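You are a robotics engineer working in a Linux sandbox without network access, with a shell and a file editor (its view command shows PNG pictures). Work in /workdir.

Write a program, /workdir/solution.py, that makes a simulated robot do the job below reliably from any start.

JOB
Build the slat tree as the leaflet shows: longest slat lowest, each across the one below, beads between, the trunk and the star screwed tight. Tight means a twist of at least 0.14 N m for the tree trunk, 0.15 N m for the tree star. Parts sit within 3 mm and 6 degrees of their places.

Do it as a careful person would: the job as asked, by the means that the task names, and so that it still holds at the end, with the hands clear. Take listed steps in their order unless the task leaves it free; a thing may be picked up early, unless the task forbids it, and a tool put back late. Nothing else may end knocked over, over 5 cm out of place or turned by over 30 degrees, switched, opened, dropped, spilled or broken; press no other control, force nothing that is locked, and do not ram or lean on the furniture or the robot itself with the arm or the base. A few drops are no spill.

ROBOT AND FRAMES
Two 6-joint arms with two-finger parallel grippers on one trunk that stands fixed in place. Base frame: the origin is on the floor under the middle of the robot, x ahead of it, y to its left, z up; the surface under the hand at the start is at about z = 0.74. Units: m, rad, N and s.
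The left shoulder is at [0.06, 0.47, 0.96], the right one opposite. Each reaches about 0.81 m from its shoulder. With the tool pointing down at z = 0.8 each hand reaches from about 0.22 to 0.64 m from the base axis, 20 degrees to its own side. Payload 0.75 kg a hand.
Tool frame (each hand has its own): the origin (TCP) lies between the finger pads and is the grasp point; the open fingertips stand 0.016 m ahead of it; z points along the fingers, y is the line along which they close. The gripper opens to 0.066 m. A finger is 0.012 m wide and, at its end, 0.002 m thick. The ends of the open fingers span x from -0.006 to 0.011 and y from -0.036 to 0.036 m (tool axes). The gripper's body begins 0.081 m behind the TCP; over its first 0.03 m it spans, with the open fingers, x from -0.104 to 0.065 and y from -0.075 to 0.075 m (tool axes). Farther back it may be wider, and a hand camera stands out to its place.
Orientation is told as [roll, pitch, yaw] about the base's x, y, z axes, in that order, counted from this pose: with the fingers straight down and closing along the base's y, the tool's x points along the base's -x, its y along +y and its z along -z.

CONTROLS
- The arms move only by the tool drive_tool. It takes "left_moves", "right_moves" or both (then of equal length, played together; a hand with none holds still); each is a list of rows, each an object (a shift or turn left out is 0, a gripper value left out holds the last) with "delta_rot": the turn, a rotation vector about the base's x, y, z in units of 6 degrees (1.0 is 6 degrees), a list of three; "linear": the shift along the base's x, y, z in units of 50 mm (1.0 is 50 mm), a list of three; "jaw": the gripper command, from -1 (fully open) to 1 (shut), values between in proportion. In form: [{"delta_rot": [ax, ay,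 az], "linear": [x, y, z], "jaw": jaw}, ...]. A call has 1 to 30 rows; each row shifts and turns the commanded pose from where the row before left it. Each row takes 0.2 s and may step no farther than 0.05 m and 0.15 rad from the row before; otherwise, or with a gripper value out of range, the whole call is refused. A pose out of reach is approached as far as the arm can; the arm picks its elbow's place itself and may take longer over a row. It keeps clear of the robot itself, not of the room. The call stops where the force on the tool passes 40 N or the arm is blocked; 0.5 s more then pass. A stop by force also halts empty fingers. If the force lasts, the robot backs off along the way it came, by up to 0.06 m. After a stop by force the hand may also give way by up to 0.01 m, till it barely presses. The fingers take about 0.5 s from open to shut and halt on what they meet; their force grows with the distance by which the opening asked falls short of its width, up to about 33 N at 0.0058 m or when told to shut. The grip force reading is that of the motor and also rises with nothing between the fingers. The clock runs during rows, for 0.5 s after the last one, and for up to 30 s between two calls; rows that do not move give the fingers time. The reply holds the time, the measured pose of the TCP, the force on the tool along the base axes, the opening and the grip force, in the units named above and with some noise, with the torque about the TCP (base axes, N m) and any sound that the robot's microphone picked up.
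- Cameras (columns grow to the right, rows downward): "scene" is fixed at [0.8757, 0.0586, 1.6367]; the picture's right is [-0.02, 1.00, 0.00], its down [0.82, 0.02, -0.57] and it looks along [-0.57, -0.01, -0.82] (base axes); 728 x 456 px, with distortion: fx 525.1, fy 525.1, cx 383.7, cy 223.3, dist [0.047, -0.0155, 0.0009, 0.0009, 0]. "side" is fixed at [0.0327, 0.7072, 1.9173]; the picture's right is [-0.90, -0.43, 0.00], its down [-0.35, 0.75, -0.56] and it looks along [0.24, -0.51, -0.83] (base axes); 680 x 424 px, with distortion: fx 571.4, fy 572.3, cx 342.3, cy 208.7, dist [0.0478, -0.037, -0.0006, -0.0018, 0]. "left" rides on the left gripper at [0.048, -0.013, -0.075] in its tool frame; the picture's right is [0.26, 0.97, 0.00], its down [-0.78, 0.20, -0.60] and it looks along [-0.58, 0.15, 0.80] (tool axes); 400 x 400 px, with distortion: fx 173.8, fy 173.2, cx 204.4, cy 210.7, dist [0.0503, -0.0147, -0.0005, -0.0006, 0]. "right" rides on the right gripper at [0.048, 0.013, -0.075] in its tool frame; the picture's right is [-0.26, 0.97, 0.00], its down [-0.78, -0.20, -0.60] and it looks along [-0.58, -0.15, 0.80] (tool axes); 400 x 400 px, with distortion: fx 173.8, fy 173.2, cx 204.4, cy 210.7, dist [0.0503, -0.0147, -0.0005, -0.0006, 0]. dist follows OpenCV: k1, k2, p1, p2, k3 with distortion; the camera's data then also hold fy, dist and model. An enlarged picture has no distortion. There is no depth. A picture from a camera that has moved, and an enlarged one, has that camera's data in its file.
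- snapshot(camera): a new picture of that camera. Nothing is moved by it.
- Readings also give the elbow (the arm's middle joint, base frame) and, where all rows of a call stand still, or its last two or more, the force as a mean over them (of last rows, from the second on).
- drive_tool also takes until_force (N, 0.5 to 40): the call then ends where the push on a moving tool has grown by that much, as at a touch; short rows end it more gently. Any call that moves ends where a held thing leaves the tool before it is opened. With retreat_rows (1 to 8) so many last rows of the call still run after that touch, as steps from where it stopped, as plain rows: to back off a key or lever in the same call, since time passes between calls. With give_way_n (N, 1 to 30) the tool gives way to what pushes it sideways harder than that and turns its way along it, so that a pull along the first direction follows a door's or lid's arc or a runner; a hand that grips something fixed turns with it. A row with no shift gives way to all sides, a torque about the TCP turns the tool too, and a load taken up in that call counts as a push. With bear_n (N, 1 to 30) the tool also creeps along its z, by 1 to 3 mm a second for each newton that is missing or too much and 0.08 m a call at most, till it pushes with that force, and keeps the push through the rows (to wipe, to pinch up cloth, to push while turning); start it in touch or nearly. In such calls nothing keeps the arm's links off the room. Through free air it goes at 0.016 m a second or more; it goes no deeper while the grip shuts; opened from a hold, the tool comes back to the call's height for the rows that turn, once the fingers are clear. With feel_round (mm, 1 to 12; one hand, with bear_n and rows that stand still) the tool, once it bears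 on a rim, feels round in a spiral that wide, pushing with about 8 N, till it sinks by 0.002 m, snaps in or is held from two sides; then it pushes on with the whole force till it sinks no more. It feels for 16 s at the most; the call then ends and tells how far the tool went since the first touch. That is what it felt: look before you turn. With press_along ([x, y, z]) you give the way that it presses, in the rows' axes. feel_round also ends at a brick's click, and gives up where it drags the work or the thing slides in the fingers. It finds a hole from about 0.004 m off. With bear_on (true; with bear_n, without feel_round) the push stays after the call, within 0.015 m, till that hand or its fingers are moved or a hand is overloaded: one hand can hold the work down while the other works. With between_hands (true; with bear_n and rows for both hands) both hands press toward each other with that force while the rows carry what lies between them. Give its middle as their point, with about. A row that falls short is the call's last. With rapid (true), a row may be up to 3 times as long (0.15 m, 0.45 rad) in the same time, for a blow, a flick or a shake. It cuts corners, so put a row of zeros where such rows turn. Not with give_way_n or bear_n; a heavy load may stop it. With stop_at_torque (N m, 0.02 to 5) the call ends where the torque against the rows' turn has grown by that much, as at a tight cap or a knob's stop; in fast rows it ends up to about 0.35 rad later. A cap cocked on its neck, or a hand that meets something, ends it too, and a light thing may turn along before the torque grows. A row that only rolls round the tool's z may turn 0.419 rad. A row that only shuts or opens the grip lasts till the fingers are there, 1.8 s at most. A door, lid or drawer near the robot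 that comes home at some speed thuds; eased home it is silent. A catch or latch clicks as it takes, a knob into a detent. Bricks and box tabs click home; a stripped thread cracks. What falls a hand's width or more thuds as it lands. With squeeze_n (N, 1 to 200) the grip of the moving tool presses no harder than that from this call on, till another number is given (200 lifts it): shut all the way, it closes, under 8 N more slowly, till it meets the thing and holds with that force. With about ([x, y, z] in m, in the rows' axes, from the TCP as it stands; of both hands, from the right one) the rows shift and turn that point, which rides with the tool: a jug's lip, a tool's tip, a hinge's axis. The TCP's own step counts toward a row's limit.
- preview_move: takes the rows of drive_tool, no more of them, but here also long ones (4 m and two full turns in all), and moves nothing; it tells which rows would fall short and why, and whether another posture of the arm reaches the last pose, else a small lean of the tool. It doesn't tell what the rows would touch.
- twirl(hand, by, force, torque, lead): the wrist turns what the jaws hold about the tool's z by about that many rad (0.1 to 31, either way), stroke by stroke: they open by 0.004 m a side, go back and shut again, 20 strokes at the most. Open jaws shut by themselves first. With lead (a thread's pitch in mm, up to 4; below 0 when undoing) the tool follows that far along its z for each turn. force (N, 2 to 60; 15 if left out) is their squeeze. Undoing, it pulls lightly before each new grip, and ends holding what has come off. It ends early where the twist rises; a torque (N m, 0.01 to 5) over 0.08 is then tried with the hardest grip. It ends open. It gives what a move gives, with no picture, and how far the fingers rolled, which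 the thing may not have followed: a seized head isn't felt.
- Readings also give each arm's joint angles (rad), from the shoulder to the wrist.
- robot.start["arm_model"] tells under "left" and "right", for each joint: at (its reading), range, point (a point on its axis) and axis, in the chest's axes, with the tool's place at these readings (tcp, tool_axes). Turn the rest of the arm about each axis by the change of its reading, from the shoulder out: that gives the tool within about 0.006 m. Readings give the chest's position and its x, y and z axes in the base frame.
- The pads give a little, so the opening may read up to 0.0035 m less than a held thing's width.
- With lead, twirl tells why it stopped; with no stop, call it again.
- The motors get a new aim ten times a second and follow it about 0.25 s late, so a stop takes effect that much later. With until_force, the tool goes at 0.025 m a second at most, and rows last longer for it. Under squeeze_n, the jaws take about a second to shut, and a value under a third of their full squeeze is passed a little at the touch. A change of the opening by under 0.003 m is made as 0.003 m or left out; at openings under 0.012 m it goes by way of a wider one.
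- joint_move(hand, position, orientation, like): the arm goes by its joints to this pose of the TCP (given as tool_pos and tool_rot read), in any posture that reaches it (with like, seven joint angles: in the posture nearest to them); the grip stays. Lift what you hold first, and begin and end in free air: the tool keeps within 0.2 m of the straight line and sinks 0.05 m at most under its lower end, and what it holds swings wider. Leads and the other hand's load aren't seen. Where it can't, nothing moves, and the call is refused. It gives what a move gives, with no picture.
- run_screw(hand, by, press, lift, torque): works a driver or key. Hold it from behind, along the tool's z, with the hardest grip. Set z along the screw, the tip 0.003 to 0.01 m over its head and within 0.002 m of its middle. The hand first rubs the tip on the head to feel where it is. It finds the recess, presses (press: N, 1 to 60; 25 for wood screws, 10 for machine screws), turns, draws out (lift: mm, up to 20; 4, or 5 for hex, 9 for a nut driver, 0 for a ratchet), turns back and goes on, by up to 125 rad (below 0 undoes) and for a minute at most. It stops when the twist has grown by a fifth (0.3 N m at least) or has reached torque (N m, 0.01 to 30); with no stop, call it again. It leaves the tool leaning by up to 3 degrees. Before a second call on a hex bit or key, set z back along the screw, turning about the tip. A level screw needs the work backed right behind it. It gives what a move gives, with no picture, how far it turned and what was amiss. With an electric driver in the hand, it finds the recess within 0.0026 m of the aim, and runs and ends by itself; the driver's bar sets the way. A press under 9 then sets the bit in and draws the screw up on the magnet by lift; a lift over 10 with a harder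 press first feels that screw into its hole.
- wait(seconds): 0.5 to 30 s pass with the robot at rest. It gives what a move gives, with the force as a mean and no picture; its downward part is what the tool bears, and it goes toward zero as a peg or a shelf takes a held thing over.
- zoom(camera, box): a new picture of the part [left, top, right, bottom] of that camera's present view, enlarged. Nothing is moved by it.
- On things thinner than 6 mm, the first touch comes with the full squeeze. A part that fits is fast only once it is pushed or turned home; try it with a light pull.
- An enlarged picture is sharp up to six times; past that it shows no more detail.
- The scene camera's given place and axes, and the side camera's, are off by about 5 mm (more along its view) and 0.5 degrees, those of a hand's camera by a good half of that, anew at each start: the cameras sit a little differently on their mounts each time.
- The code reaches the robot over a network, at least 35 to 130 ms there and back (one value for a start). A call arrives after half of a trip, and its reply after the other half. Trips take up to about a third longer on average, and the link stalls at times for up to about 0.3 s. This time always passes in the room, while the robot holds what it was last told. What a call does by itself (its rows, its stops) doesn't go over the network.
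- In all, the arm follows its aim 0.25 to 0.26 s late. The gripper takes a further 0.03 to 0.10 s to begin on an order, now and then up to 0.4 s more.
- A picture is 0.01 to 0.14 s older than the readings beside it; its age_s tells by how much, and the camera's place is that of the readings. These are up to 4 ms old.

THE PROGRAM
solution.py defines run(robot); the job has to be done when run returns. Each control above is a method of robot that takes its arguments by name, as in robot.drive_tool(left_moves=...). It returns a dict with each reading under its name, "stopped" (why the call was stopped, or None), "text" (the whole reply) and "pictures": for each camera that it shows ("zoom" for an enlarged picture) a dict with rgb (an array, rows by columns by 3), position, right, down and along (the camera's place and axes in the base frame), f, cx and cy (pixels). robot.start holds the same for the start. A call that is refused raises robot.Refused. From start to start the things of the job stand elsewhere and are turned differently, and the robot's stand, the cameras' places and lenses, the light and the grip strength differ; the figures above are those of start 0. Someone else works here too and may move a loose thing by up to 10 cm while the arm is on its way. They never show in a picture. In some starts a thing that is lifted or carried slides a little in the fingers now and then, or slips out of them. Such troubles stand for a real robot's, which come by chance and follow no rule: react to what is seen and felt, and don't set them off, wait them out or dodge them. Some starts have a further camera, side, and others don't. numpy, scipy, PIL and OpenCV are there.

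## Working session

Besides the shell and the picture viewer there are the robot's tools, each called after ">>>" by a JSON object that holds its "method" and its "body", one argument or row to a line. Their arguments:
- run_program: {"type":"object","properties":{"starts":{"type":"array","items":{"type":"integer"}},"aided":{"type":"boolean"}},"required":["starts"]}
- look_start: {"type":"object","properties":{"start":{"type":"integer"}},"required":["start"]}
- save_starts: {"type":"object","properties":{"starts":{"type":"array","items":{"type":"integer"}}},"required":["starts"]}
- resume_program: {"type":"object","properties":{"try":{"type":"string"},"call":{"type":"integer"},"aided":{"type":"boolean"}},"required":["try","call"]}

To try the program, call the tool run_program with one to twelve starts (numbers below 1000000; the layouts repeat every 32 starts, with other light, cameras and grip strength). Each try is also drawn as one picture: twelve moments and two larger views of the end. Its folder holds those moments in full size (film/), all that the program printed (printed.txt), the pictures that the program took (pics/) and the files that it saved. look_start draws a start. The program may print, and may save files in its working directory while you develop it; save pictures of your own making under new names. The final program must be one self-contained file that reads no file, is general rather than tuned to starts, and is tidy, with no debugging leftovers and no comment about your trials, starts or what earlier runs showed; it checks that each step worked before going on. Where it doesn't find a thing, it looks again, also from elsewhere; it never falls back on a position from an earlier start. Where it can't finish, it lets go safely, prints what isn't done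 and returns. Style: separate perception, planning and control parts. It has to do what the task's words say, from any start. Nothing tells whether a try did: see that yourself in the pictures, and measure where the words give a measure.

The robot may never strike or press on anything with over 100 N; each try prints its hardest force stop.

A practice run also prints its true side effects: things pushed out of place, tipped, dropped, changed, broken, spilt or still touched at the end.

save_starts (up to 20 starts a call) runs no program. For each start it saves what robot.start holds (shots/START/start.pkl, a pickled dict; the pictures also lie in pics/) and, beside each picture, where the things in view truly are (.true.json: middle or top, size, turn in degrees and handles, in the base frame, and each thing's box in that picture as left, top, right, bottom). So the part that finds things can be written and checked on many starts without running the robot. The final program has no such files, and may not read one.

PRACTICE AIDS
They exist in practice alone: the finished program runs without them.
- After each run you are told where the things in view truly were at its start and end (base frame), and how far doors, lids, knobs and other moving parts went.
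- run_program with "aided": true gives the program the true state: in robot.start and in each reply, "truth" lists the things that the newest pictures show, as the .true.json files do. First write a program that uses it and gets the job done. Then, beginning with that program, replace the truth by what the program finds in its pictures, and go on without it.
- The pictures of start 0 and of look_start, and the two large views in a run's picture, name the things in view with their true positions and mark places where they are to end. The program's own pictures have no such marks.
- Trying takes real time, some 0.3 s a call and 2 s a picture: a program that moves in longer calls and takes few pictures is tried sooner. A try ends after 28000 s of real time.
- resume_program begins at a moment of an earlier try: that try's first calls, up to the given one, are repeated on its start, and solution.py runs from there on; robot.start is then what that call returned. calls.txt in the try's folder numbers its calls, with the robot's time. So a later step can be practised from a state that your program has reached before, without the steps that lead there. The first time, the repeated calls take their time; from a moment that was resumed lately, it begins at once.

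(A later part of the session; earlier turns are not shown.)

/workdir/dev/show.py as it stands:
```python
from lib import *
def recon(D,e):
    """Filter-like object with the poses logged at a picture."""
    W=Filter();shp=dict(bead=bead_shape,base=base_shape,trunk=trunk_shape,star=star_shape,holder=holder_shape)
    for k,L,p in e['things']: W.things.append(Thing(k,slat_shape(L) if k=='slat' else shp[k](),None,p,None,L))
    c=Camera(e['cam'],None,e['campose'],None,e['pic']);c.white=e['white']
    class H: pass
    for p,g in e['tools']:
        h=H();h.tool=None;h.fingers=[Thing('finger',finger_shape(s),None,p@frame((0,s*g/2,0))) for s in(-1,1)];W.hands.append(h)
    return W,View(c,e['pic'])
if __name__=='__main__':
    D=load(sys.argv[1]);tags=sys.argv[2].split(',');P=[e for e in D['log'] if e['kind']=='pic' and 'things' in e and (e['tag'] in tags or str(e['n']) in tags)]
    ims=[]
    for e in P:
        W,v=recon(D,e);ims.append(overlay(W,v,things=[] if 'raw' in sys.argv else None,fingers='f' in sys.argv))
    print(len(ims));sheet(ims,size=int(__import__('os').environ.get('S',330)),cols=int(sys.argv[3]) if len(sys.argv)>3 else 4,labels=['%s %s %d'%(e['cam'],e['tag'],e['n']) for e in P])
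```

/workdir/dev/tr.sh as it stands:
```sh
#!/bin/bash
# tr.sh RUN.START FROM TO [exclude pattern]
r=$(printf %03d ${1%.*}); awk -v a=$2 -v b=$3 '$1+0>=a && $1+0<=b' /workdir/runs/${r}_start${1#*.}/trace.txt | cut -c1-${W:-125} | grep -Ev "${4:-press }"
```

```bash
cd /workdir; mkdir -p /tmp/keep; for d in runs/049_*; do case $d in *284|*282) ;; *) rm -rf $d/pics;; esac; done; W=150 dev/tr.sh 49.284 28 175 zzzz
```

```text
  28    57   = holder(3,4) base(3,4) slat165(3,4) slat115(3,4) slat65(3,3) slat190(3,4) slat90(3,4) slat140(3,4) bead(3,3) bead(3,3) bead(3,4) bead(3,
  28    57  place_base
  29    61   pick G(right base lean0 off0 c0.00)
  32    67    . ri 0.7mm 0.1deg ba9 sl9 sl7 sl9? 0.2s
  33    67    . riz 1.1mm 0.1deg ba8 0.1s
  35    70    . ri 0.4mm 0.1deg ba9 sl9 sl8 sl9? 0.2s
  39    76    holds (True, 0.007)
  41    78    . ri 1.0mm 0.1deg ho9 ba8 sl9? sl9? sl9? be9 0.2s
  42    78    . riz 0.0mm 0.0deg  0.1s
  42    78    = ('gap 7.0', 'in hand', '[0.8 0.5 0.5]', '[-0.2 -0.7  0. ]')
  42    78   set_down right
  43    78    . scz 1.2mm 0.2deg ho9 ba9 sl9 sl9 sl9 sl9 be9 be9 be9 tr9 0.3s
  45    82    . ri 0.6mm 0.1deg ba9 SL5 sl9 be9 0.4s
  51    92    press right [-0.  -0.  -4.8] lag [-0.6 -0.4 -4.2] z 741.2
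  55    97    . ri 0.4mm 0.1deg ho9 ba9 sl9 sl6 sl7 sl9 sl9 be9 0.2s
  55    97  set_trunk
  55    97   pick G(right trunk lean0 off0 c0.00)
  58   103    . ri 0.6mm 0.2deg ho9 ba9 sl8 sl9 be9 be9 st6 tr9 0.2s
  59   103    . riz 0.4mm 0.0deg ho9 tr8 0.1s
  61   107    . ri 0.1mm 0.1deg ho9 ba9 be9 be9 st7 tr9 0.2s
  65   114    holds (True, 0.0047)
  69   115    . lez 0.4mm 0.1deg ho9 be9 st8 tr9 0.2s
  69   115    . scz 1.2mm 0.1deg ho9 be9 st8 tr8 0.2s
  69   115    . siz 10.2mm 0.4deg ho9 st8 tr8 0.2s
  70   115    . ri 0.3mm 0.2deg ho9 ba9 be9 be9 st8 tr9 0.2s
  71   115    . riz 0.3mm 0.0deg ho9 be9 st6 tr9 0.1s
  71   115    = ('gap 4.7', 'in hand', '[ 0.4  0.6 -0.1]', '[-0.3  0.   0. ]')
  71   115   hold_down left base -1.55 0.977
  74   124    . le 1.4mm 0.2deg ho9 ba8 sl8 be9 be9 be9 0.2s
  75   124    . lez 1.4mm 0.2deg ba7 be8 be9 0.1s
  79   132    press left [ -0.1   3.6 -12. ] lag [ -4.2   5.5 -11.9] z 781.4
  80   134    press left [ -0.1   3.6 -12. ] lag [ -8.1  11.3 -23.5] z 781.0
  81   134    . le 0.7mm 0.2deg ho9 ba9 sl9 be9 0.3s
  82   134    . lez 0.4mm 0.2deg BA4 BE2 be9 0.3s
  82   134      again le ba8(30)
  82   134      REFIT base 4.0mm 0.5deg
  85   134   . lez 0.5mm 0.1deg ho8 0.1s
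  85   134   . scz 0.5mm 0.0deg ho9 be9 st8 tr8 0.2s
  85   134   . siz 2.0mm 0.1deg ho9 be9 be9 st8 tr9 0.2s
  86   134   . ri 0.2mm 0.0deg ho9 ba9 sl9? be9 be9 st8 tr9 0.2s
  87   134   . riz 0.1mm 0.0deg ho9 be9 ST5 tr8 0.3s
  87   134   thread right base 0.0025
  90   146    . ri 0.5mm 0.1deg ba9 sl6 sl9 be9 be9 be9 be9 TR4 0.4s
  90   146      again ri TR4(-3)
  90   146      again ri TR4(-5)
  90   146      again ri TR4(-9)
  91   146    . riz 0.4mm 0.1deg ba9 sl9 TR3 0.3s
  91   146      again ri TR5(21)
  91   146      again ri TR4(-19)
  91   146      again ri TR2(-82)
  96   153    . lez 0.5mm 0.2deg BA4 BE3 be9 TR0 0.3s
  96   153    . scz 0.3mm 0.0deg ba9 sl8? sl7 be9 be9 TR4 0.3s
  96   153    . riz 0.2mm 0.1deg ba9 TR5 0.2s
  96   153      again le ba6(16)
  96   153      again sc ba9(109)
  96   153      again ri ba9(210)
  96   153      again le TR0(-12)
  96   153      again sc TR5(7)
  96   153      again ri TR5(19)
  96   153      again le TR0(-12)
  96   153      again sc TR4(-3)
  96   153      again ri TR4(-24)
  96   153      again le TR0(-12)
  96   153      again sc TR4(-26)
  96   153      again ri TR2(-85)
  97   153    . ri 0.6mm 0.1deg ba8 sl8 sl9? be9 be9 be9 be9 TR5 0.4s
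  97   153      again ri TR5(10)
  97   153      again ri tr6(39)
  97   153      again ri TR4(-2)
  98   153    . riz 0.1mm 0.0deg ba9 SL5 TR5 0.3s
  98   153      again ri TR5(12)
  98   153      again ri TR5(14)
  98   153      again ri TR3(-63)
  99   153    . lez 0.3mm 0.0deg ho8 ba9 BE2 be9 TR2 0.3s
  99   153      again le TR2(-7)
  99   153      again le TR3(-4)
  99   153      again le TR3(-4)
 100   153    . scz 0.1mm 0.0deg ba9 sl8? sl7 be9 be9 TR4 0.3s
 100   153      again sc TR5(8)
 100   153      again sc TR5(19)
 100   153      again sc tr9(166)
 100   153      REFIT trunk 16.0mm 7.3deg
 102   160    . lez 0.1mm 0.0deg ba7 BE3 be9 TR0 0.2s
 106   166    line_up (True, '[-0.8 -0.8 -1.8]')
 107   167    press right [-0.8 -0.8 -1.8] lag [-0.2 -0.3  1.1] z 775.4
 108   168    press right [-0.1  0.  -3.3] lag [-0.  -0.3 -0.8] z 774.0
 109   170    press right [ 0.  -0.  -3.5] lag [ 0.1 -0.3 -1.5] z 771.2
 111   170    . riz 0.1mm 0.0deg ba9 tr8 0.1s
 111   170    . lez 0.0mm 0.0deg ba7 BE2 be9 TR1 0.2s
 111   170      again ri tr8(114)
 111   170      again ri tr8(121)
 111   170      again ri tr8(120)
 111   170    enter (True, '[ 7.5  1.7 -2.8]')
 112   172    press right [-0. -0. -3.] lag [ 0.1 -0.4 -2.2] z 771.4
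 113   174    press right [-0. -0. -3.] lag [ 0.  -0.6 -4. ] z 770.3
 114   175    press right [-0. -0. -3.] lag [ 0.2 -0.4 -4.6] z 767.9
 115   177    press right [-0. -0. -3.] lag [ 0.2 -0.4 -4.8] z 765.1
 116   178    press right [-0. -0. -3.] lag [-0.  -0.6 -5.4] z 762.7
 117   180    press right [-0. -0. -3.] lag [-0.3 -1.1 -4.6] z 758.9
 120   185  screw_trunk
 121   185   . lez 0.0mm 0.0deg ba8 BE1 be9 tr0? 0.3s
 124   188   . ri 0.3mm 0.1deg ho9 ba8 sl8 sl9 be9 be9 be9 be9 be9 TR0 0.4s
 124   188     again ri TR0(-98)
 125   188   . riz 0.4mm 0.1deg ba9 sl6 TR0 0.2s
 125   188     again ri BA1(-90) TR0(-256)
 125   188     again ri TR0(-220)
 126   188   . lez 0.0mm 0.0deg  0.0s
 127   188   . scz 0.2mm 0.0deg ba9 sl7 be9 TR0 0.2s
 127   188     again sc ba9(121) TR0(-219)
 127   188     again sc TR0(-219)
 128   188   . siz 1.1mm 0.0deg ho9 be9 be9 be9 be9 be9 st7 TR0 0.4s
 128   188     again si TR0(-81)
 128   188     again si TR0(-81)
 128   188   . ri 0.1mm 0.0deg ho9 ba7 sl8 sl9 be9 be9 be9 be9 be9 TR0 0.4s
 128   188   SETBACK the trunk is not where it was
 128   188  recover 1
 130   196   look_again
 133   210    locate_tree
 135   210     . scz 0.2mm 0.0deg ho9 ba8 sl9 sl9 sl9 sl9 be9 be9 be9 be9 be9 st8 TR0 0.6s
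 135   210     . siz 2.3mm 0.1deg ho9 ba7 sl8 sl8 sl9 sl9 sl9 be9 be9 be9 be9 be9 st8 TR0 0.6s
 135   210       again sc ba8(113) TR0(-185)
 135   210       again si ba7(99) TR0(-199)
 135   210       again sc TR0(-181)
 135   210       again si TR0(-199)
 135   210     relocate False
 135   210     relocate False
 135   210     . scz 0.1mm 0.0deg ho9 ba8 sl9 sl9 sl9 sl9 be9 be9 be9 be9 be9 st8 TR0 0.5s
 135   210     . siz 0.2mm 0.0deg ho9 ba7 sl8 sl8 sl9 sl9 sl9 be9 be9 be9 be9 be9 st8 TR0 0.5s
 135   210       again sc ba8(109) TR0(-183)
 135   210       again si ba7(99) TR0(-199)
 135   210       again sc TR0(-183)
 135   210       again si TR0(-199)
 135   210    inspect_top
 139   210     . lez 1.5mm 0.4deg ho9 ba8 be9 be9 st9 TR0 0.4s
 139   210     . riz 0.6mm 0.4deg ba6 sl9 sl7 sl9 TR1 0.4s
 139   210     . scz 0.1mm 0.0deg ba8 sl9 sl9 be9 be9 be9 TR0 0.4s
 139   210     . siz 0.1mm 0.0deg ho9 ba7 sl9 be9 be9 be9 be9 be9 st7 TR0 0.5s
 139   210       again le ba8(59) TR0(-174)
 139   210       again sc ba9(132) TR0(-200)
 139   210       again ri ba6(21) TR1(-43)
 139   210       again si ba7(94) TR0(-175)
 139   210       again le TR0(-172)
 139   210       again ri TR1(-50)
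 139   210       again sc TR0(-203)
 139   210       again si TR0(-174)
 145   210    . sc 0.1mm 0.0deg ho9 ba8 sl9 sl9 sl9 sl9 sl9 sl9 be9 be9 be9 be9 be9 st9 0.3s
 145   210    . si 0.4mm 0.0deg ho9 ba8 sl9 sl9 sl9 sl9 sl9 sl9 be9 be9 be8 be9 be9 st9 TR4 0.6s
 146   210    . scz 0.1mm 0.0deg ho9 ba9 sl9 sl9 sl9 sl9 sl9 be9 be9 be9 be9 be9 st9 TR0 0.5s
 147   210    . scz 0.3mm 0.0deg ba9 sl9 sl9 sl9 sl9 sl9 sl9 tr9 0.2s
 148   210    . scz 0.1mm 0.0deg ho9 ba8 sl9 sl9 sl9 sl9 sl9 sl9? be9 be9 be9 st9 tr9 0.3s
 149   210    . scz 0.1mm 0.0deg ba7 sl9 sl9 sl9 sl9 sl9 tr9 0.2s
 149   210    = holder(3,4) base(3,4) slat165(3,4) slat115(3,4) slat65(3,3) slat190(3,4) slat90(3,4) slat140(3,4) bead(3,3) bead(3,3) bead(3,4) bead(3
 149   210  set_trunk
 149   210   SETBACK the trunk was out of reach
 149   210  recover 1
 149   210   look_again
 149   210    inspect_top
 155   210    . sc 0.1mm 0.0deg ho9 ba9 sl9 sl9 sl9 sl9 sl9 sl9 be9 be9 be9 be9 be9 st9 tr9 0.3s
 155   210    . si 0.3mm 0.0deg ho9 ba8 sl9 sl9 sl9 sl9 sl9 sl9 be9 be9 be8 be9 be9 st9 TR4 0.6s
 156   210    . scz 0.1mm 0.0deg ho9 ba9 sl9 sl9 sl9 sl9 sl9 be9 be9 be9 be9 be9 st9 tr9 0.3s
 157   210    . scz 0.2mm 0.0deg ba9 sl9 sl9 sl9 sl9 sl9 sl9 tr9 0.3s
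 158   210    . scz 0.1mm 0.0deg ho9 ba8 sl9 sl9 sl9 sl9 sl9 sl9? be9 be9 be9 st9 tr9 0.3s
 159   210    . scz 0.1mm 0.0deg ba7 sl9 sl9 sl9 sl9 sl9 tr9 0.2s
 159   210    = holder(3,4) base(3,4) slat165(3,4) slat115(3,4) slat65(3,3) slat190(3,4) slat90(3,4) slat140(3,4) bead(3,3) bead(3,3) bead(3,4) bead(3
 159   210  set_trunk
 160   229   pick G(right trunk lean0 off0 c0.00)
 164   238    . ri 1.7mm 0.2deg ba7 sl9 sl9 sl9 sl8? SL5 BE0 tr9 0.6s
 165   238    . riz 0.0mm 0.0deg TR5 0.1s
 165   238      again ri TR3(-25)
 167   242    . ri 1.0mm 0.1deg BA5 sl9 sl8 tr8 0.3s
 171   248    holds (False, 0.0008)
 171   248    SETBACK the fingers missed the trunk
 171   248  recover 2
 173   252   look_again
```

```bash
cd /workdir; cat src/54_skills.py
```

```text
# ======================================================================================
# Control, 2: skills, each guided and checked by the cameras
# ======================================================================================

IN_HAND = np.r_[np.array([1.0, 0.5, 1.0]) * MM, np.array([0.7, 2.0, 0.7]) * DEG]
HOLDING_DOWN = 24 * MM, -0.3
SQUEEZES = {'bead': 14}     # N; out of a hard grip a round bead would shoot far
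TIGHT = 0.25        # N m as read, which leaves room for the wrist's friction
AMPLE = 0.42        # N m as read at the trunk's collar, where the whole arm's friction adds to it


class Skills:
    def __init__(self, scene, planner):
        self.scene, self.world, self.planner = scene, scene.world, planner
        self.dazzled = False        # whether other cameras may overrule a hand's own about a loose thing

    def travel(self, hand, pose):
        hand.leave()
        if np.abs(hand.joints_for(pose) - hand.arm.read).max() > 0.03:
            stops = self.planner.route(hand, pose)
            if stops is None:
                raise Setback(f'the {hand.name} hand has no free way')
            hand.swing(stops)

    def make_way(self, body, poses, point):
        """Sends the other hand out of the way of a body's poses, to where it sees the point; a loaded one only at need."""
        hand, other = body.hand, body.hand.other()
        if not other.way_out:
            hand.leave()
            rivals = np.vstack([body.balls(q) for q in [hand.arm.read] + [hand.joints_for(pose) for pose in poses]])
            if not other.load() or clearances(Body.of(other).balls(other.arm.read), rivals).min() < 30 * MM:
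                self.travel(other, self.planner.standby(other, point, rivals))

    def sight(self, hand, thing, point, radius=30 * MM):
        """Makes sure that a thing is where it is thought to be, by the hand's own camera if that can see it."""
        view = self.scene.snapshot(hand.name)
        verdicts = [self.scene.measure([view], thing)[thing]]
        if radius or verdicts[0] < 1:
            verdicts.append(self.scene.measure([self.scene.close_up(hand.name, point(), radius or 50 * MM)], thing)[thing])
        for name in [hand.other().name] + self.scene.fixed:
            if max(verdicts) < 1 and (min(verdicts) == 0 or self.dazzled or thing.parent or len(self.world.family(thing)) > 1):
                verdicts.append(self.scene.watch([name], point(), max(radius, 0.6 * thing.length, 60 * MM), thing)[thing])
        if max(verdicts) < 1:
            thing.credit = 0
            self.scene.take_stock(view)
            raise Setback(f'the {thing.kind} is not where it was')

    def approach(self, grasp):
        """Brings the open fingers round a thing."""
        hand, thing = grasp.hand, grasp.thing
        hand.leave()
        hand.grip(grasp.opening)
        self.travel(hand, grasp.pose(grasp.hover))
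        self.sight(hand, thing, lambda: carry(grasp.pose(), (0, 0, PAD)), 30 * MM * (thing.kind in ('base', 'trunk') or thing.lying()))
        hand.way_out, hand.opening = [grasp.pose(grasp.hover)], grasp.opening
        hand.slide(grasp.pose(max(grasp.hover - 15 * MM, 20 * MM)), grasp.pose(20 * MM), step=6 * MM)
        self.sight(hand, thing, lambda: carry(grasp.pose(), (0, 0, PAD)), 0)
        for rise in (10 * MM, 4 * MM, 0):
            hand.sink(grasp.pose(rise))

    def pick(self, grasp):
        hand, thing = grasp.hand, grasp.thing
        self.approach(grasp)
        if not hand.holds(grasp.width, SQUEEZES.get(thing.kind, 200)):
            raise Setback(f'the fingers missed the {thing.kind}')
        error = hand.miss(grasp.pose(), (0, 0, PAD)) @ hand.pose()[:3, :3] * (1, 0, 1)
        self.world.reset(thing, shifted(grasp.grip, error), hand.tool, IN_HAND)
        self.world.loosen(thing, np.array([0, 0, 0, 0.4, 0, 0.25]) * grasp.roll)      # the pads may hold it by its edges
        lifts = [shifted(hand.pose(), rise * MM * UP) for rise in (45, 30, 18)]
        space = Space(self.scene, Body.of(hand))
        lift = next((pose for pose in lifts if space.gaps(hand.joints_for(pose)).min() > 12 * MM), lifts[-1 if thing.kind == 'slat' else 0])
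        hand.way_out = [lift]
        hand.leave()
        if hand.miss(lift, (0, 0, PAD))[2] > 15 * MM:       # the arm sags under the stone
            hand.slide(lift)
        self.check_load(hand)

    def check_load(self, hand):
        """Looks how a lifted part sits in the fingers, and lifts it by as much as it has slid down."""
        load = hand.load()
        height = load.place()[2]
        if load.kind == 'trunk':
            self.scene.trace_rod([hand.other().name] + self.scene.fixed, load)
        self.sight(hand, load, load.place, max(25 * MM, load.length / 4, HOLDS[load.kind][3] / 2))
        if load.place()[2] < height - 7 * MM:
            hand.slide(shifted(hand.pose(), (height - load.place()[2] + 5 * MM) * UP))

    def draw(self, rake):
        hand, thing = rake.hand, rake.thing
        self.approach(rake)
        for _ in range(5):
            if hand.miss(rake.pose(), (0, 0, FINGERTIP))[2] < 6 * MM:       # else it has slid off
                hand.bear(6 * MM)
            hand.press(Rake.WAY / 5)
        thing.local = shifted(thing.local, Rake.WAY)
        self.world.loosen(thing, spread(8, 8))
        hand.way_out = [shifted(hand.pose(), 45 * MM * UP)]
        hand.leave()

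    def carry_over(self, hand, target, aside=np.zeros(3)):
        """Brings a load over a target. Gives the tool's pose for each height, and the depth to be had."""
        load = hand.load()
        _, yaw, depth = self.planner.lowering(hand, load, load.local, target, hand.arm.read)
        if yaw is None:
            raise Setback(f'the {load.kind} cannot be brought down as it is held')

        def goal(rise):
            return target.pose(yaw, rise) @ inverse(load.local)

        pose = shifted(goal(HOVER), goal(0)[:3, :3] @ aside * (1, 1, 0))
        if Space(self.scene, Body.of(hand)).cost([goal(HOVER), pose]) == np.inf:
            pose = goal(HOVER)
        self.make_way(Body.of(hand), [pose, goal(0), goal(-depth)], target.point())
        self.travel(hand, pose)
        self.world.loosen(load, SLID / 6)
        hand.way_out, hand.opening = [goal(HOVER)], np.clip(hand.gap + 15 * MM, HOLDS[load.kind][0], FULL_GAP)
        return goal, depth

    def set_down(self, hand, target):
        load = hand.load()
        for view in filter(None, self.scene.close_ups(self.scene.fixed, target.point(), 0.14)):
            self.scene.take_stock(view)
        goal, _ = self.carry_over(hand, target)
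        self.scene.measure([self.scene.snapshot(hand.name)])
        hand.slide(goal(18 * MM), step=6 * MM)
        if load.kind in ('trunk', 'star'):      # these topple unless they are truly upright
            self.scene.watch(self.scene.cameras, load.above(HOLDS[load.kind][3] / 2), 0.6 * HOLDS[load.kind][3])
            hand.slide(goal(12 * MM))
        for rise in (8 * MM, 2 * MM):
            hand.sink(goal(rise), load.local[:3, 3])
        if target.sunk(load) < -9 * MM:
            raise Setback(f'something lies under the {load.kind}')
        hand.press((target.sunk(load) - 3 * MM) * UP)
        self.world.reset(load, resting(load.place(), heading(load.pose())), None, spread(2, 3, 0.1, 0.05))
        hand.grip(hand.opening)
        hand.way_out = [shifted(hand.pose(), (HOLDS[load.kind][3] - HOLDS[load.kind][2] + HOVER) * UP)]
        hand.leave()
        self.sight(hand, load, load.place, 0)

    def line_up(self, hand, goal, target, base):
        """Comes down to just over a pin while all cameras compare it with the load's hole."""
        load, other = hand.load(), hand.other().name
        hand.slide(goal(HOVER), goal(20 * MM), step=6 * MM)
        hand.sink(goal(13 * MM), load.local[:3, 3])
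        views = self.scene.close_ups([other] + self.scene.fixed, load.place(), max(0.55 * load.length, 30 * MM))
        if self.scene.measure(views + [self.scene.close_up(hand.name, target.point() + 13 * MM * UP, 30 * MM)], base)[load] < 1:
            self.sight(hand, load, load.place, 0)
        hand.sink(goal(8 * MM), load.local[:3, 3])
        self.scene.watch([other], target.point() + 8 * MM * UP, 30 * MM)
        hand.sink(goal(4 * MM), load.local[:3, 3])
        for rise in (3.5 * MM, 3 * MM, 2 * MM):
            if norm(hand.miss(goal(0), load.local[:3, 3])[:2]) > 0.7 * MM:
                hand.nudge(hand.miss(goal(rise), load.local[:3, 3]))
        return norm(hand.miss(goal(0), load.local[:3, 3])[:2]) < 1.3 * MM

    def enter(self, hand, goal, target, base, entry):
        """Presses a load gently on its pin, and tells whether it is seen to be over it by the entry.

        It looks before it presses harder, as a pin that has missed the hole would push the load out of the fingers.
        """
        load = hand.load()
        for push in (5.5 * MM, 11 * MM):
            for _ in range(8):
                if target.sunk(load) < entry + 2 * MM and hand.lag[2] > -push:
                    astray = hand.miss(goal(0), load.local[:3, 3]) * (1, 1, 0) * (target.sunk(load) < entry and norm(hand.lag[:2]) < 2.5 * MM)
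                    hand.press(astray - max(0.5 * MM, 3.5 * MM - 1.5 * norm(astray)) * UP)
            self.world.loosen(load, SLID / 3)
            self.world.loosen(base, spread(0.5))
            if self.scene.watch([hand.name, hand.other().name], target.point(), max(0.45 * load.length, 30 * MM), base)[load] < 1:
                self.sight(hand, load, load.place, 0)
            offset = norm((load.place() - target.point())[:2])
            if target.sunk(load) > entry or offset > 3 * MM:
                break
        return target.sunk(load) > entry and offset < 8 * MM

    def thread(self, hand, target, pin, entry):
        """Lowers a load's hole over a pin, by the entry at least, and on as far as the hand has room."""
        load, base = hand.load(), pin.root()
        goal, depth = self.carry_over(hand, target, np.array([-15, 22 * hand.side, 0]) * MM)
        self.world.loosen(base, spread(0.5))
        self.sight(hand, pin, lambda: (target.point() + load.place()) / 2, 45 * MM)
        doubt = self.world.doubt(load, pin, target.point())
        for offset in np.array([0, 0, 0, 2.5, -2.5]) * MM:
            target.offset = offset * doubt
            if self.line_up(hand, goal, target, base) and self.enter(hand, goal, target, base, entry):
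                break
            hand.ease()
            if strain(hand.joints_for(goal(0))) == np.inf:
                raise Setback(f'the {load.kind} has slid so that its pin is out of reach')
        else:
            raise Setback(f'the {load.kind} does not go over its pin')
        while target.screwed and hand.lag[2] > -8 * MM and target.sunk(load) < 14 * MM:
            hand.press(-3 * MM * UP)
        while target.sunk(load) < depth - 3 * MM:
            before = target.sunk(load)
            hand.press(hand.miss(goal(-min(depth - 1 * MM, before + 20 * MM)), load.local[:3, 3]))
            if target.sunk(load) < before + 3 * MM:
                break

    def hold_down(self, hand, base, yaw, lean):
        """Presses the base on the table so that it cannot turn."""
        self.make_way(Body(hand, PRESS_GAP), press_approach(base, yaw, lean), base.place())
        hand.leave()
        hand.grip(PRESS_GAP)
        self.travel(hand, press_approach(base, yaw, lean)[0])
        self.sight(hand, base, lambda: base.above(STUD_TOP))
        poses = press_approach(base, yaw, lean)
        hand.way_out, hand.opening = poses[1::-1], 0
        hand.slide(poses[1])
        for pose in poses[2:]:
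            hand.sink(pose)
        hand.bear(*HOLDING_DOWN)
        self.world.loosen(base, spread(1))
        self.world.loosen(hand.tool, spread(1, 0.3, 1, 0.3))
        self.sight(hand, base, lambda: base.above(STUD_TOP))
        self.check_hold(hand, base)

    @staticmethod
    def check_hold(hand, base):
        tips = carry(hand.pose(), PRESSING_TIPS) - base.above(BASE_HEIGHT)
        if abs(tips[2]) > 6 * MM or not 18 * MM < norm(tips[:2]) < 42 * MM:
            raise Setback('the fingertips are not on the base')

    @staticmethod
    def spin(hand, end):
        """Turns the trunk clockwise by its rod, up to a reading of the wrist. Tells whether it resisted.

        The thin rod then rolls out of the pads, as it would under a push.
        """
        hand.bear(0)
        start = hand.arm.read[5]
        for reading in np.linspace(start, end, 5)[1:]:
            if hand.roll(reading - hand.arm.read[5], 0.11, stop_at_torque=0.2) or hand.gap < 0.5 * ROD_RADIUS:
                return True
        return False

    @staticmethod
    def stroke(hand, star, end):
        """Presses on the star and turns it clockwise, up to a reading of the wrist. Tells whether it came tight."""
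        before, tight = hand.arm.read[5], False
        for _ in range(4):
            if tight or hand.arm.read[5] > end - 0.15:
                break
            hand.bear(10 * MM)
            if hand.roll(end - hand.arm.read[5], 0.11, stop_at_torque=0.2) or hand.twist > 0.13:
                hand.other().bear(*HOLDING_DOWN)
                hand.bear(10 * MM)
                tight = any(hand.roll(0.04) or hand.twist >= TIGHT for _ in range(8))
        hand.ease()
        star.local = star.local @ frame(axes=turn_z(before - hand.arm.read[5]))
        return tight

    @staticmethod
    def swivel(hand, star, yaw):
        """Turns the star along a heading, rather back than on, so that it doesn't come tight."""
        before = hand.arm.read[5]
        back = np.clip(before + 2.9, 0, 2.2)
        hand.roll((heading(star.pose()) - yaw + back) % np.pi - back, 0.11, stop_at_torque=0.2)
        star.local = star.local @ frame(axes=turn_z(before - hand.arm.read[5]))

    def regrip(self, grasp, base, period):
        """Opens, winds the wrist back and shuts on the same part again.

        The hand doesn't follow small shifts of the part: staying put draws it back, following would walk the base away.
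        """
        hand, part = grasp.hand, grasp.thing
        hand.grip(grasp.opening)
        self.world.loosen(base, spread(1.5, 3))
        self.world.loosen(part, spread(0.1, 3, 0.8, 0.3))
        self.scene.measure([self.scene.snapshot(hand.name)], base)
        if hand.arm.read[5] - period > -3:
            hand.roll(-period)
        self.sight(hand, part, part.place, 0)
        miss = part.above(carry(grasp.local, (0, 0, PAD))[2]) - carry(hand.pose(), (0, 0, PAD))
        miss[:2] *= max(0.0, 1 - 2.5 * MM / (norm(miss[:2]) + 1e-9))
        if norm(miss[:2]) > 0.7 * MM or abs(miss[2]) > 3 * MM:
            hand.nudge(miss)
        if not hand.holds(grasp.width):
            raise Setback(f'the fingers missed the {part.kind}')

    def wrench(self, hand, base, yaw, lean, sweep):
        """One stroke on the trunk's collar, taken from the side. Gives the mean of the greatest twists."""
        hand.leave()
        hand.grip(42 * MM)
        self.travel(hand, collar_pose(base, yaw, lean, 0.07))
        self.sight(hand, base, lambda: base.above(BASE_HEIGHT + 20 * MM), 40 * MM)
        hand.way_out, hand.opening = [collar_pose(base, yaw, lean, 0.07)], 44 * MM
        hand.slide(collar_pose(base, yaw, lean, 0.022))
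        hand.slide(collar_pose(base, yaw, lean), step=5 * MM)
        if not hand.holds(2 * COLLAR_RADIUS):
            raise Setback("the fingers missed the trunk's collar")
        twists = []
        for k in range(1, int(round(sweep / (6 * DEG))) + 1):
            hand.drive([{'delta_rot': [0, 0, -0.25]}] * 4 + [STILL] * 2)
            hand.way_out = [collar_pose(base, yaw - k * 6 * DEG, lean, 0.07)]
            twists.append(hand.twist)
            if hand.twist > AMPLE:
                break
        hand.leave()
        self.world.loosen(base, spread(2))
        return float(np.mean(sorted(twists)[-3:]))
```

```bash
cd /workdir; cat src/60_job.py
```

```text
# ======================================================================================
# The job
# ======================================================================================

LAYERS = [layer for length in SLAT_LENGTHS for layer in (('slat', length), ('bead', 0))][:-1]
TOP = len(LAYERS) - 1
PATIENCE = 7                # setbacks in one step
RESISTING = 0.28            # N m as read at the collar, with the arm's friction; less will do once strokes fall short of it
STAR_DRAG = 1.5 * DEG       # the star turns the top slat clockwise as it comes tight
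BEAD_DROP = 4 * MM          # a bead is let go this far over its seat, so that the fingers can't drag the slat below


class Job:
    """Takes whichever step is next by the state of the tree, so that a setback only means looking again."""

    def __init__(self, robot):
        self.robot, self.world = robot, Filter()
        self.hands = self.world.hands = [Hand(robot, self.world, name) for name in ('left', 'right')]
        self.left, self.right = self.hands
        self.scene = Scene(robot, self.world)
        self.planner = Planner(self.scene)
        self.skills = Skills(self.scene, self.planner)
        self.base = self.stance = None
        self.finished = set()       # parts that are placed or tight, and checks that are passed
        self.setbacks, self.squarings, self.troubled = Counter(), Counter(), False

    def run(self):
        while self.steps_left() and self.setbacks[self.steps_left()[0][0]] < PATIENCE:
            name, step = self.steps_left()[0]
            self.skills.dazzled = self.setbacks[name] > 2
            if self.troubled or self.table_changed():
                step = partial(self.recover, self.setbacks[name])
            self.troubled = not self.attempt(name, step)
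        any(self.attempt('clear the hands', self.clear_hands) for _ in range(3))
        left = [name for name, _ in self.steps_left()]
        print('Not done: ' + '; '.join(left) if left else 'The tree is built.')

    def attempt(self, name, step):
        try:
            step()
            return True
        except Exception as trouble:
            print(f'To {name}: {trouble}')
            self.setbacks[name] += 1
            return False

    def table_changed(self):
        """Whether a thing on the table seems to be gone, and the hands are free to look into that."""
        return not any(hand.way_out for hand in self.hands) and any(thing.absences > 2 for thing in self.world.things if not thing.parent)

    def recover(self, setbacks):
        """Backs out, takes a load aside or, if that didn't help, lays it down, and looks again."""
        for hand in self.hands:
            hand.leave()
        for hand in self.hands:
            if hand.load():
                self.put_aside(hand, keep=setbacks % 3 != 2 and hand.load().credit > 0)
        self.look_again()

    # The state of the tree

    def riders(self, thing, *kinds):
        return [rider for rider in self.world.things if thing and rider.parent is thing and rider.kind in kinds]

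    @property
    def trunk(self):
        return next(iter(self.riders(self.base, 'trunk')), None)

    @property
    def stack(self):
        return sorted(self.riders(self.trunk, 'slat', 'bead'), key=lambda part: part.local[2, 3])

    @property
    def star(self):
        return next(iter(self.riders(self.trunk, 'star')), None)

    def tip(self):
        return self.trunk.above(TRUNK_HEIGHT)

    def seat(self):
        """The height on the trunk at which the next part comes to rest."""
        return self.stack[-1].local[2, 3] + HOLDS[self.stack[-1].kind][3] if self.stack else COLLAR_HEIGHT

    def square_yaws(self, k):
        """A slat's headings if square to the lowest slat and to the one below. It is set between, so that errors don't add up."""
        ideal = heading(self.stack[0].pose()) + k // 2 * np.pi / 2
        lead = STAR_DRAG if k == TOP and self.star not in self.finished else 0
        return ideal + lead + np.array([0, wrap(heading(self.stack[k - 2].pose()) + np.pi / 2 - ideal, np.pi)])

    def askew(self, k):
        """The turns that would bring a slat to each of these headings."""
        yaws = self.square_yaws(k)
        return wrap(yaws[0] - heading(self.stack[k].pose()), np.pi) + yaws - yaws[0]

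    def needs_squaring(self, k, extra=0.0):
        """The top slat gets the least leeway, as the star will turn it a little. Each try at a slat adds some."""
        leeway = ((1.9 if k == TOP else 2.4) + 0.35 * self.squarings[k]) * DEG + extra
        return not any(hand.load() for hand in self.hands) and self.squarings[k] < 7 and np.abs(self.askew(k)).max() > leeway

    def steps_left(self):
        stack, done = self.stack, self.finished
        steps = [('look round', 'survey' in done, self.survey),
                 ('set the base within reach', self.base in done and self.base in self.world.things, self.place_base),
                 ('put the trunk on the base', self.trunk, self.set_trunk),
                 ('screw the trunk tight', self.trunk in done, self.screw_trunk)]
        for k, (kind, _) in enumerate(LAYERS):
            steps.append((f'thread {kind} {k // 2 + 1}', k < len(stack), self.add_layer))
            if kind == 'slat' and k:
                across = self.star or (k < len(stack) and not self.needs_squaring(k))
                steps.append((f'set slat {k // 2 + 1} across', across, partial(self.square, k)))
        steps += [('check the slats', 'slats' in done or self.setbacks['check the slats'] > 2, self.check_slats),
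                  ('put the star on', self.star, self.set_star),
                  ('screw the star tight', self.star in done, self.screw_star), ('check the tree', 'tree' in done, self.check_tree)]
        return [(name, step) for name, is_done, step in steps if not is_done]

    # Looking

    def park(self):
        for hand in self.hands:
            hand.leave()
        for hand in self.hands:
            if not hand.load():
                self.skills.travel(hand, self.planner.parking(hand))

    def look_from_afar(self):
        views = {name: self.scene.snapshot(name) for name in self.scene.fixed}
        for view in views.values():
            self.scene.take_stock(view)
        for point in ((0.38, -0.17), (0.38, 0.17), (0.55, -0.1), (0.55, 0.2)):
            view = self.scene.close_up('scene', np.r_[point, TABLE_Z], 0.19)
            if view:
                self.scene.take_stock(view)
        self.scene.note_clutter(views['scene'])

    def look_round(self, tour, enough=lambda: False):
        """Each empty hand in turn shows its camera the table from several sides, till enough is found."""
        for hand in self.hands:
            if not hand.load() and not enough():
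                self.park()
                hand.grip(FULL_GAP)
                for pose in self.planner.viewpoints(hand, tour):
                    self.skills.travel(hand, pose)
                    self.scene.take_stock(self.scene.snapshot(hand.name))
                    if enough():
                        break
                self.park()

    def survey(self):
        for name in self.scene.fixed:
            self.scene.take_stock(View(self.scene.cameras[name], self.robot.start['pictures'][name]))
        self.park()
        self.look_from_afar()
        self.scene.release()
        self.look_round(SHORT_TOUR)
        self.finished.add('survey')

    def locate_tree(self):
        """Makes sure of the place and heading of what has been built so far."""
        base = self.base
        self.world.loosen(base, spread(1, 3))
        views = [view for view in (self.scene.close_up(name, base.above(0.1), 0.19) for name in self.scene.fixed) if view]
        if self.scene.measure(views, base)[base] < 1:
            any(self.scene.relocate(view, base, 0.12) for view in views)
        if self.scene.trace_slats(views, base)[base] < 1 and self.trunk in self.finished:
            raise Setback('the tree is not to be seen')
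        self.planner.work_spot = base.place()[:2]

    def inspect_top(self):
        """A loose trunk or star may have come off its pin, and a part that was lost may have gone over it."""
        for part in (self.star, self.trunk):
            if part and part not in self.finished:
                if self.scene.watch(self.scene.cameras, part.above(HOLDS[part.kind][3] / 2), 0.6 * HOLDS[part.kind][3], part)[part] < 0:
                    self.world.forget(part)
        if not self.trunk:
            kind, length, pin, height = 'trunk', 0, self.base, STUD_TOP - 8 * MM
        elif len(self.stack) < len(LAYERS):
            kind, length, pin, height = *LAYERS[len(self.stack)], self.trunk, self.seat()
        else:
            kind, length, pin, height = 'star', 0, self.trunk, TRUNK_HEIGHT - 9 * MM
        if not self.star and not any(hand.load() for hand in self.hands) and pin in self.finished:
            options = [(frame((0, 0, height), turn_z(yaw)), ON_PIN, length) for yaw in (ANY_YAW[:12] if kind in SKEWS else [0])]
            views = [self.scene.close_up(name, pin.above(height + HOLDS[kind][3] / 2), 0.11) for name in self.scene.cameras]
            part = next(filter(None, (self.scene.adopt(view, kind, options, pin) for view in views if view)), None)
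            if part and sum(self.scene.measure([view])[part] for view in views) < 1:      # from above, a lower slat can feign it
                self.world.forget(part)

    def look_again(self):
        self.park()
        if self.trunk:
            self.locate_tree()
        if self.base in self.world.things:
            self.inspect_top()
        self.look_from_afar()
        for thing in self.world.things:
            thing.absences = 0

    def find(self, kind, length=0):
        """The part of a kind that a hand holds, else the one that lies nearest to the work."""
        def candidates():
            held = [hand.load() for hand in self.hands if hand.load() and hand.load().kind == kind]
            loose = [thing for thing in self.scene.loose(kind, length) if thing.credit > 0]
            spot = self.planner.work_spot
            return held or sorted(loose, key=lambda thing: (
                len(thing.witnesses) < 2, self.planner.tried[thing], norm(thing.place()[:2] - spot) if kind == 'bead' else 0))

        for tour in (SHORT_TOUR, LONG_TOUR):
            self.look_round(tour, candidates)
        if not candidates():
            raise Setback(f'no {kind} is to be seen')
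        return candidates()[0]

    # Fetching

    def fetch(self, thing, target, hands):
        """Ends with the thing in a hand that can bring it to the target, if need be by way of the table."""
        for _ in range(3):
            if thing.parent is None:
                grasp = self.planner.grasp_for(thing, target, hands)
                self.planner.tried.update([thing, grasp and (thing, grasp.style)])
                if grasp is None:
                    self.draw_out(thing)
                    raise Setback(f'the {thing.kind} was out of reach')
                self.skills.make_way(Body(grasp.hand, grasp.opening), grasp.approach(), np.r_[self.planner.work_spot, TABLE_Z])
                self.skills.pick(grasp)
            hand = next(hand for hand in self.hands if hand.load() is thing)
            if not target or (hand in hands and self.planner.lowering(hand, thing, thing.local, target)[0] < np.inf):
                return hand
            self.put_aside(hand, target, hands)
        raise Setback(f'no grasp of the {thing.kind} serves')

    def draw_out(self, thing):
        """Rakes a slat or a bead away from the deck, once the parts in its way are laid aside."""
        if thing.kind not in ('slat', 'bead') or thing.place()[0] > 0.25 or thing.credit < 2:
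            return
        way = np.vstack([thing.balls() + np.r_[share * Rake.WAY, 0] for share in np.linspace(0, 1.2, 5)])
        self.scene.clutter = np.vstack([self.scene.clutter, way])
        for other in self.scene.all('slat') + self.scene.all('bead'):
            if other.parent is None and other.place()[0] > thing.place()[0] and clearances(other.balls(), way).min() < 5 * MM:
                self.put_aside(self.fetch(other, None, self.hands))
        rake = self.planner.raking(thing)
        if rake:
            self.skills.make_way(Body(rake.hand, rake.opening), rake.approach(), np.r_[self.planner.work_spot, TABLE_Z])
            self.skills.draw(rake)

    def put_aside(self, hand, target=None, hands=(), keep=False):
        load = hand.load()
        place = self.planner.resting_place(hand, load, load.local, target, hands)
        if place is None and not keep:
            raise Setback(f'there is no place to lay the {load.kind} down')
        if place:
            (self.skills.carry_over if keep else self.skills.set_down)(hand, place)

    def hold_base(self, hand, stance=None):
        """Has a hand press on the base, in a given stance or in the best one."""
        if hand.way_out and stance in (None, self.stance):
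            return self.skills.check_hold(hand, self.base)
        hand.leave()
        stances = [stance] if stance else [(hand, *option[1:]) for option in self.planner.presses(hand, self.base)]
        if not stances:
            raise Setback('there is no room to hold the base')
        self.stance = stances[0]
        self.skills.hold_down(hand, self.base, *self.stance[1:])

    # The leaflet's steps

    def place_base(self):
        base = self.find('base')
        if base.parent is None:
            self.planner.choose_work_spot(base)
        for thing in self.planner.in_the_way():
            if base.parent:
                self.put_aside(self.fetch(base, None, self.hands))
            self.put_aside(self.fetch(thing, None, self.hands))
        spot = np.r_[self.planner.work_spot, TABLE_Z]
        if base.parent or norm(base.place() - spot) > 3 * MM:
            target = Target(spot.copy)
            self.skills.set_down(self.fetch(base, target, self.hands), target)
        self.base = base
        self.finished.add(base)

    def collar_plan(self):
        """A stance in which one hand holds the base, and the other hand's stroke on the collar."""
        stances = [(hand, *option[1:]) for hand in self.hands for option in self.planner.presses(hand, self.base)[:16:2]]
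        for hand, yaw, lean in [self.stance] + stances:
            rivals = Body(hand, PRESS_GAP).balls(hand.joints_for(press_pose(self.base, yaw, lean)))
            stroke = self.planner.collar_stroke(hand.other(), self.base, self.trunk, rivals)
            if stroke:
                return (hand, yaw, lean), stroke
        raise Setback("there is no room to reach the trunk's collar")

    def mount(self, part, pin, height):
        self.world.reset(part, frame((0, 0, height), turn_z(heading(part.pose()) - heading(pin.pose()))), pin, ON_PIN * (1, 1, 1, 1, 1, 0.3))

    def set_on(self, part, pin, height):
        """Lets a threaded part down on its pin. Held from above, it gets a first turn and stays in the fingers."""
        target = Target(lambda: pin.above(height), spared=self.world.family(self.base), upright=part.kind == 'star', screwed=True)
        hand = self.fetch(part, target, [self.right])
        if pin is self.base:
            self.hold_base(self.left)
            self.skills.check_load(hand)
        self.skills.thread(hand, target, pin, 2.5 * MM)
        self.hold_base(self.left)
        from_above = slant(part.local) < 8 * DEG
        self.mount(part, pin, height - min(target.sunk(part), 7 * MM))      # any more is a slide in the fingers
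        hand.way_out = [shifted(hand.pose(), 55 * MM * UP)]
        if not from_above:
            hand.leave()
        elif part.kind == 'trunk':
            self.skills.spin(hand, 2.5)
        else:
            self.skills.stroke(hand, part, 2.5)

    def take_hold(self, grasp, period):
        """Has the fingers shut on a part that is to be turned, with the wrist wound back."""
        self.hold_base(self.left)
        if grasp.hand.way_out:
            grasp.hand.opening = grasp.opening
            self.skills.regrip(grasp, self.base, period)
            self.skills.check_hold(self.left, self.base)
        else:
            self.skills.approach(grasp)
            if not grasp.hand.holds(grasp.width):
                raise Setback(f'the fingers missed the {grasp.thing.kind}')

    def set_trunk(self):
        self.set_on(self.find('trunk'), self.base, STUD_TOP)

    def screw_trunk(self):
        trunk, hand = self.trunk, self.right
        grasp = Grasp(hand, trunk, hand.azimuth(trunk.place()) + 2.5 - heading(trunk.pose()), 0)
        resisted = False
        for _ in range(10):
            self.world.loosen(trunk, spread(0.1, 0, 1))
            self.scene.watch([self.left.name], trunk.above(COLLAR_HEIGHT / 2), 40 * MM, self.base)
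            if trunk.local[2, 3] < BASE_HEIGHT + (5 if resisted else 0.7) * MM:
                break
            self.take_hold(grasp, 5.1)
            grasp.opening, resisted = 18 * MM, self.skills.spin(hand, 2.55)
        hand.leave()
        stance, stroke = self.collar_plan()
        holder = stance[0]
        holder.other().leave()
        least, twists = RESISTING - 0.03 * self.setbacks['screw the trunk tight'], []
        while sum(twist > least for twist in twists) < 2:       # the first stroke that is resisted may only have seated it
            if len(twists) > 7:
                raise Setback('the trunk is not tight yet')
            self.hold_base(holder, stance)
            twists.append(self.skills.wrench(holder.other(), self.base, *stroke))
        self.finished.add(trunk)
        holder.leave()

    def add_layer(self):
        k, seat = len(self.stack), self.seat()
        part = self.find(*LAYERS[k])
        if k == 0:
            yaws = self.planner.first_heading(self.left, self.base, part, self.tip()) + ANY_YAW[::6]
        else:
            yaws = self.square_yaws(k).mean() + ANY_YAW[::12] if part.kind == 'slat' else ANY_YAW
        depth = TRUNK_HEIGHT - seat - BEAD_DROP * (part.kind == 'bead')
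        target = Target(self.tip, yaws, depth, self.world.family(self.base))
        hand = self.fetch(part, target, self.hands)
        self.skills.thread(hand, target, self.trunk, 5 * MM)
        self.mount(part, self.trunk, seat)
        try:
            hand.leave()
            self.world.loosen(self.base, spread(0.7))
            self.scene.watch([hand.other().name], part.place(), max(0.6 * part.length, 40 * MM), part)
            self.skills.sight(hand, part, part.place, 0)
        except Setback:
            self.world.forget(part)
            raise

    def square(self, first):
        """Sets a slat across the one below or, while the fingers can't get at it, a higher one that lies askew."""
        self.measure_slats()
        if not self.needs_squaring(first):
            return
        for k in filter(self.needs_squaring, range(first, len(self.stack), 2)):
            angle = self.askew(k).mean()
            grasp = self.planner.squaring(self.stack[k], np.clip(angle, -10 * DEG, 10 * DEG), self.world.family(self.base))
            if grasp:
                self.squarings[k] += 1 if abs(angle) < 12 * DEG else 0.25
                return self.turn_slat(k, grasp)
        self.squarings[first] += 1

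    def turn_slat(self, k, grasp):
        """The fingers turn a threaded slat as they shut on it. What lies on it may turn along."""
        self.skills.make_way(Body(grasp.hand, grasp.opening), grasp.approach(), self.tip())
        self.skills.approach(grasp)
        if grasp.hand.holds(grasp.width):
            turned = frame(axes=turn_z(wrap(heading(grasp.hand.pose()) - heading(grasp.thing.pose()), np.pi)))
            for part in self.stack[k:]:
                part.local = part.local @ turned
        grasp.hand.leave()
        self.measure_slats()

    def measure_slats(self):
        self.world.loosen(self.base, spread(0.7))
        for slat in self.stack[::2]:
            self.world.loosen(slat, spread(0.2, 3))
        return self.scene.trace_slats(self.scene.close_ups(self.scene.cameras, self.trunk.above(0.1), 0.13), self.base)

    def check_slats(self):
        verdicts = self.measure_slats()
        if any(verdicts[slat] < 0 for slat in self.stack[::2]):
            raise Setback('not all slats are to be seen in their places')
        self.finished.add('slats')

    def set_star(self):
        self.set_on(self.find('star'), self.trunk, TRUNK_HEIGHT)
        self.squarings[TOP] = 0

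    def screw_star(self):
        """Half a turn at a time. If the top slat is jolted askew, the star is set along it, so that the fingers can get by."""
        star, slat, hand = self.star, self.stack[TOP], self.right
        for _ in range(24):
            grasp = min((Grasp(hand, star, yaw, 0) for yaw in (0, np.pi)), key=lambda grasp: abs(hand.joints_for(grasp.pose())[5] + 1.2))
            grasp.opening, grasp.hover = FULL_GAP, 52 * MM
            self.take_hold(grasp, np.pi)
            self.measure_slats()
            if self.needs_squaring(TOP, 1.2 * DEG):
                self.squarings[TOP] += 0.5
                self.skills.swivel(hand, star, heading(slat.pose()))
                self.park()
                self.square(TOP)
            elif self.skills.stroke(hand, star, 2.4):
                self.finished.add(star)
                return
        raise Setback('the star does not come tight')

    def check_tree(self):
        self.park()
        self.locate_tree()
        self.check_slats()
        if any(np.abs(self.askew(k)).max() > 6 * DEG for k in range(2, len(LAYERS), 2)):
            raise Setback('a slat is not square to the others')
        self.finished.add('tree')

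    def clear_hands(self):
        for hand in self.hands:
            hand.leave()
            if hand.load():
                self.put_aside(hand)
        self.park()


def run(robot):
    Job(robot).run()
```

```bash
cd /workdir/dev; cat many.py; cat rs.py; S=400 python many.py 4 49.284:86,87,90,91,94,95,96,98,99,100,110,111
```

```text
from lib import *
from show import recon
import os
ims=[];L=[]
for spec in sys.argv[2:]:
    run,_,ns=spec.partition(':');D=load(run)
    for e in D['log']:
        if e['kind']=='pic' and str(e['n']) in ns.split(','):
            if 'things' in e and not os.environ.get('RAW'):
                W,v=recon(D,e)
                for h in W.hands: h.body_balls=lambda q:np.zeros((1,4));h.arm=type('A',(),{'read':None})
                ims.append(overlay(W,v))
            else: ims.append(e['pic']['rgb'])
            L.append('%s %d %s %s'%(run,e['n'],e['cam'][:2],e['tag']))
sheet(ims,cols=int(sys.argv[1]),size=int(os.environ.get('S',350)),labels=L)
"""offline: restore a job's state from a run and get at its logged pictures"""
from lib import *
def folder(n):
    a,_,b=str(n).partition('.');return glob.glob('/workdir/runs/%03d_start%s'%(int(a),b or '*'))[0]
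def job_at(run,n):
    class Un(pickle.Unpickler):
        def persistent_load(s,p): return None if p=='robot' else globals()[p[2:]]
        def find_class(s,m,n):
            return globals()[n] if n in globals() and not m.startswith(('numpy','collections')) else super().find_class(m,n)
    name,d=Un(open(folder(run)+'/state_%04d.pkl'%n,'rb')).load()
    job=Job.__new__(Job);job.__dict__.update(d);return job
def log(run):
    return {e['n']:e for f in sorted(glob.glob(folder(run)+'/log_*.pkl')) for e in pickle.load(open(f,'rb'))}
def view_at(job,L,n):
    m=max(k for k in L if k<n and L[k]['kind']=='move')
    for h in job.hands: h.take_reply(L[m]['r'])
    return View(job.scene.cameras[L[n]['cam']],L[n]['pic'])
```

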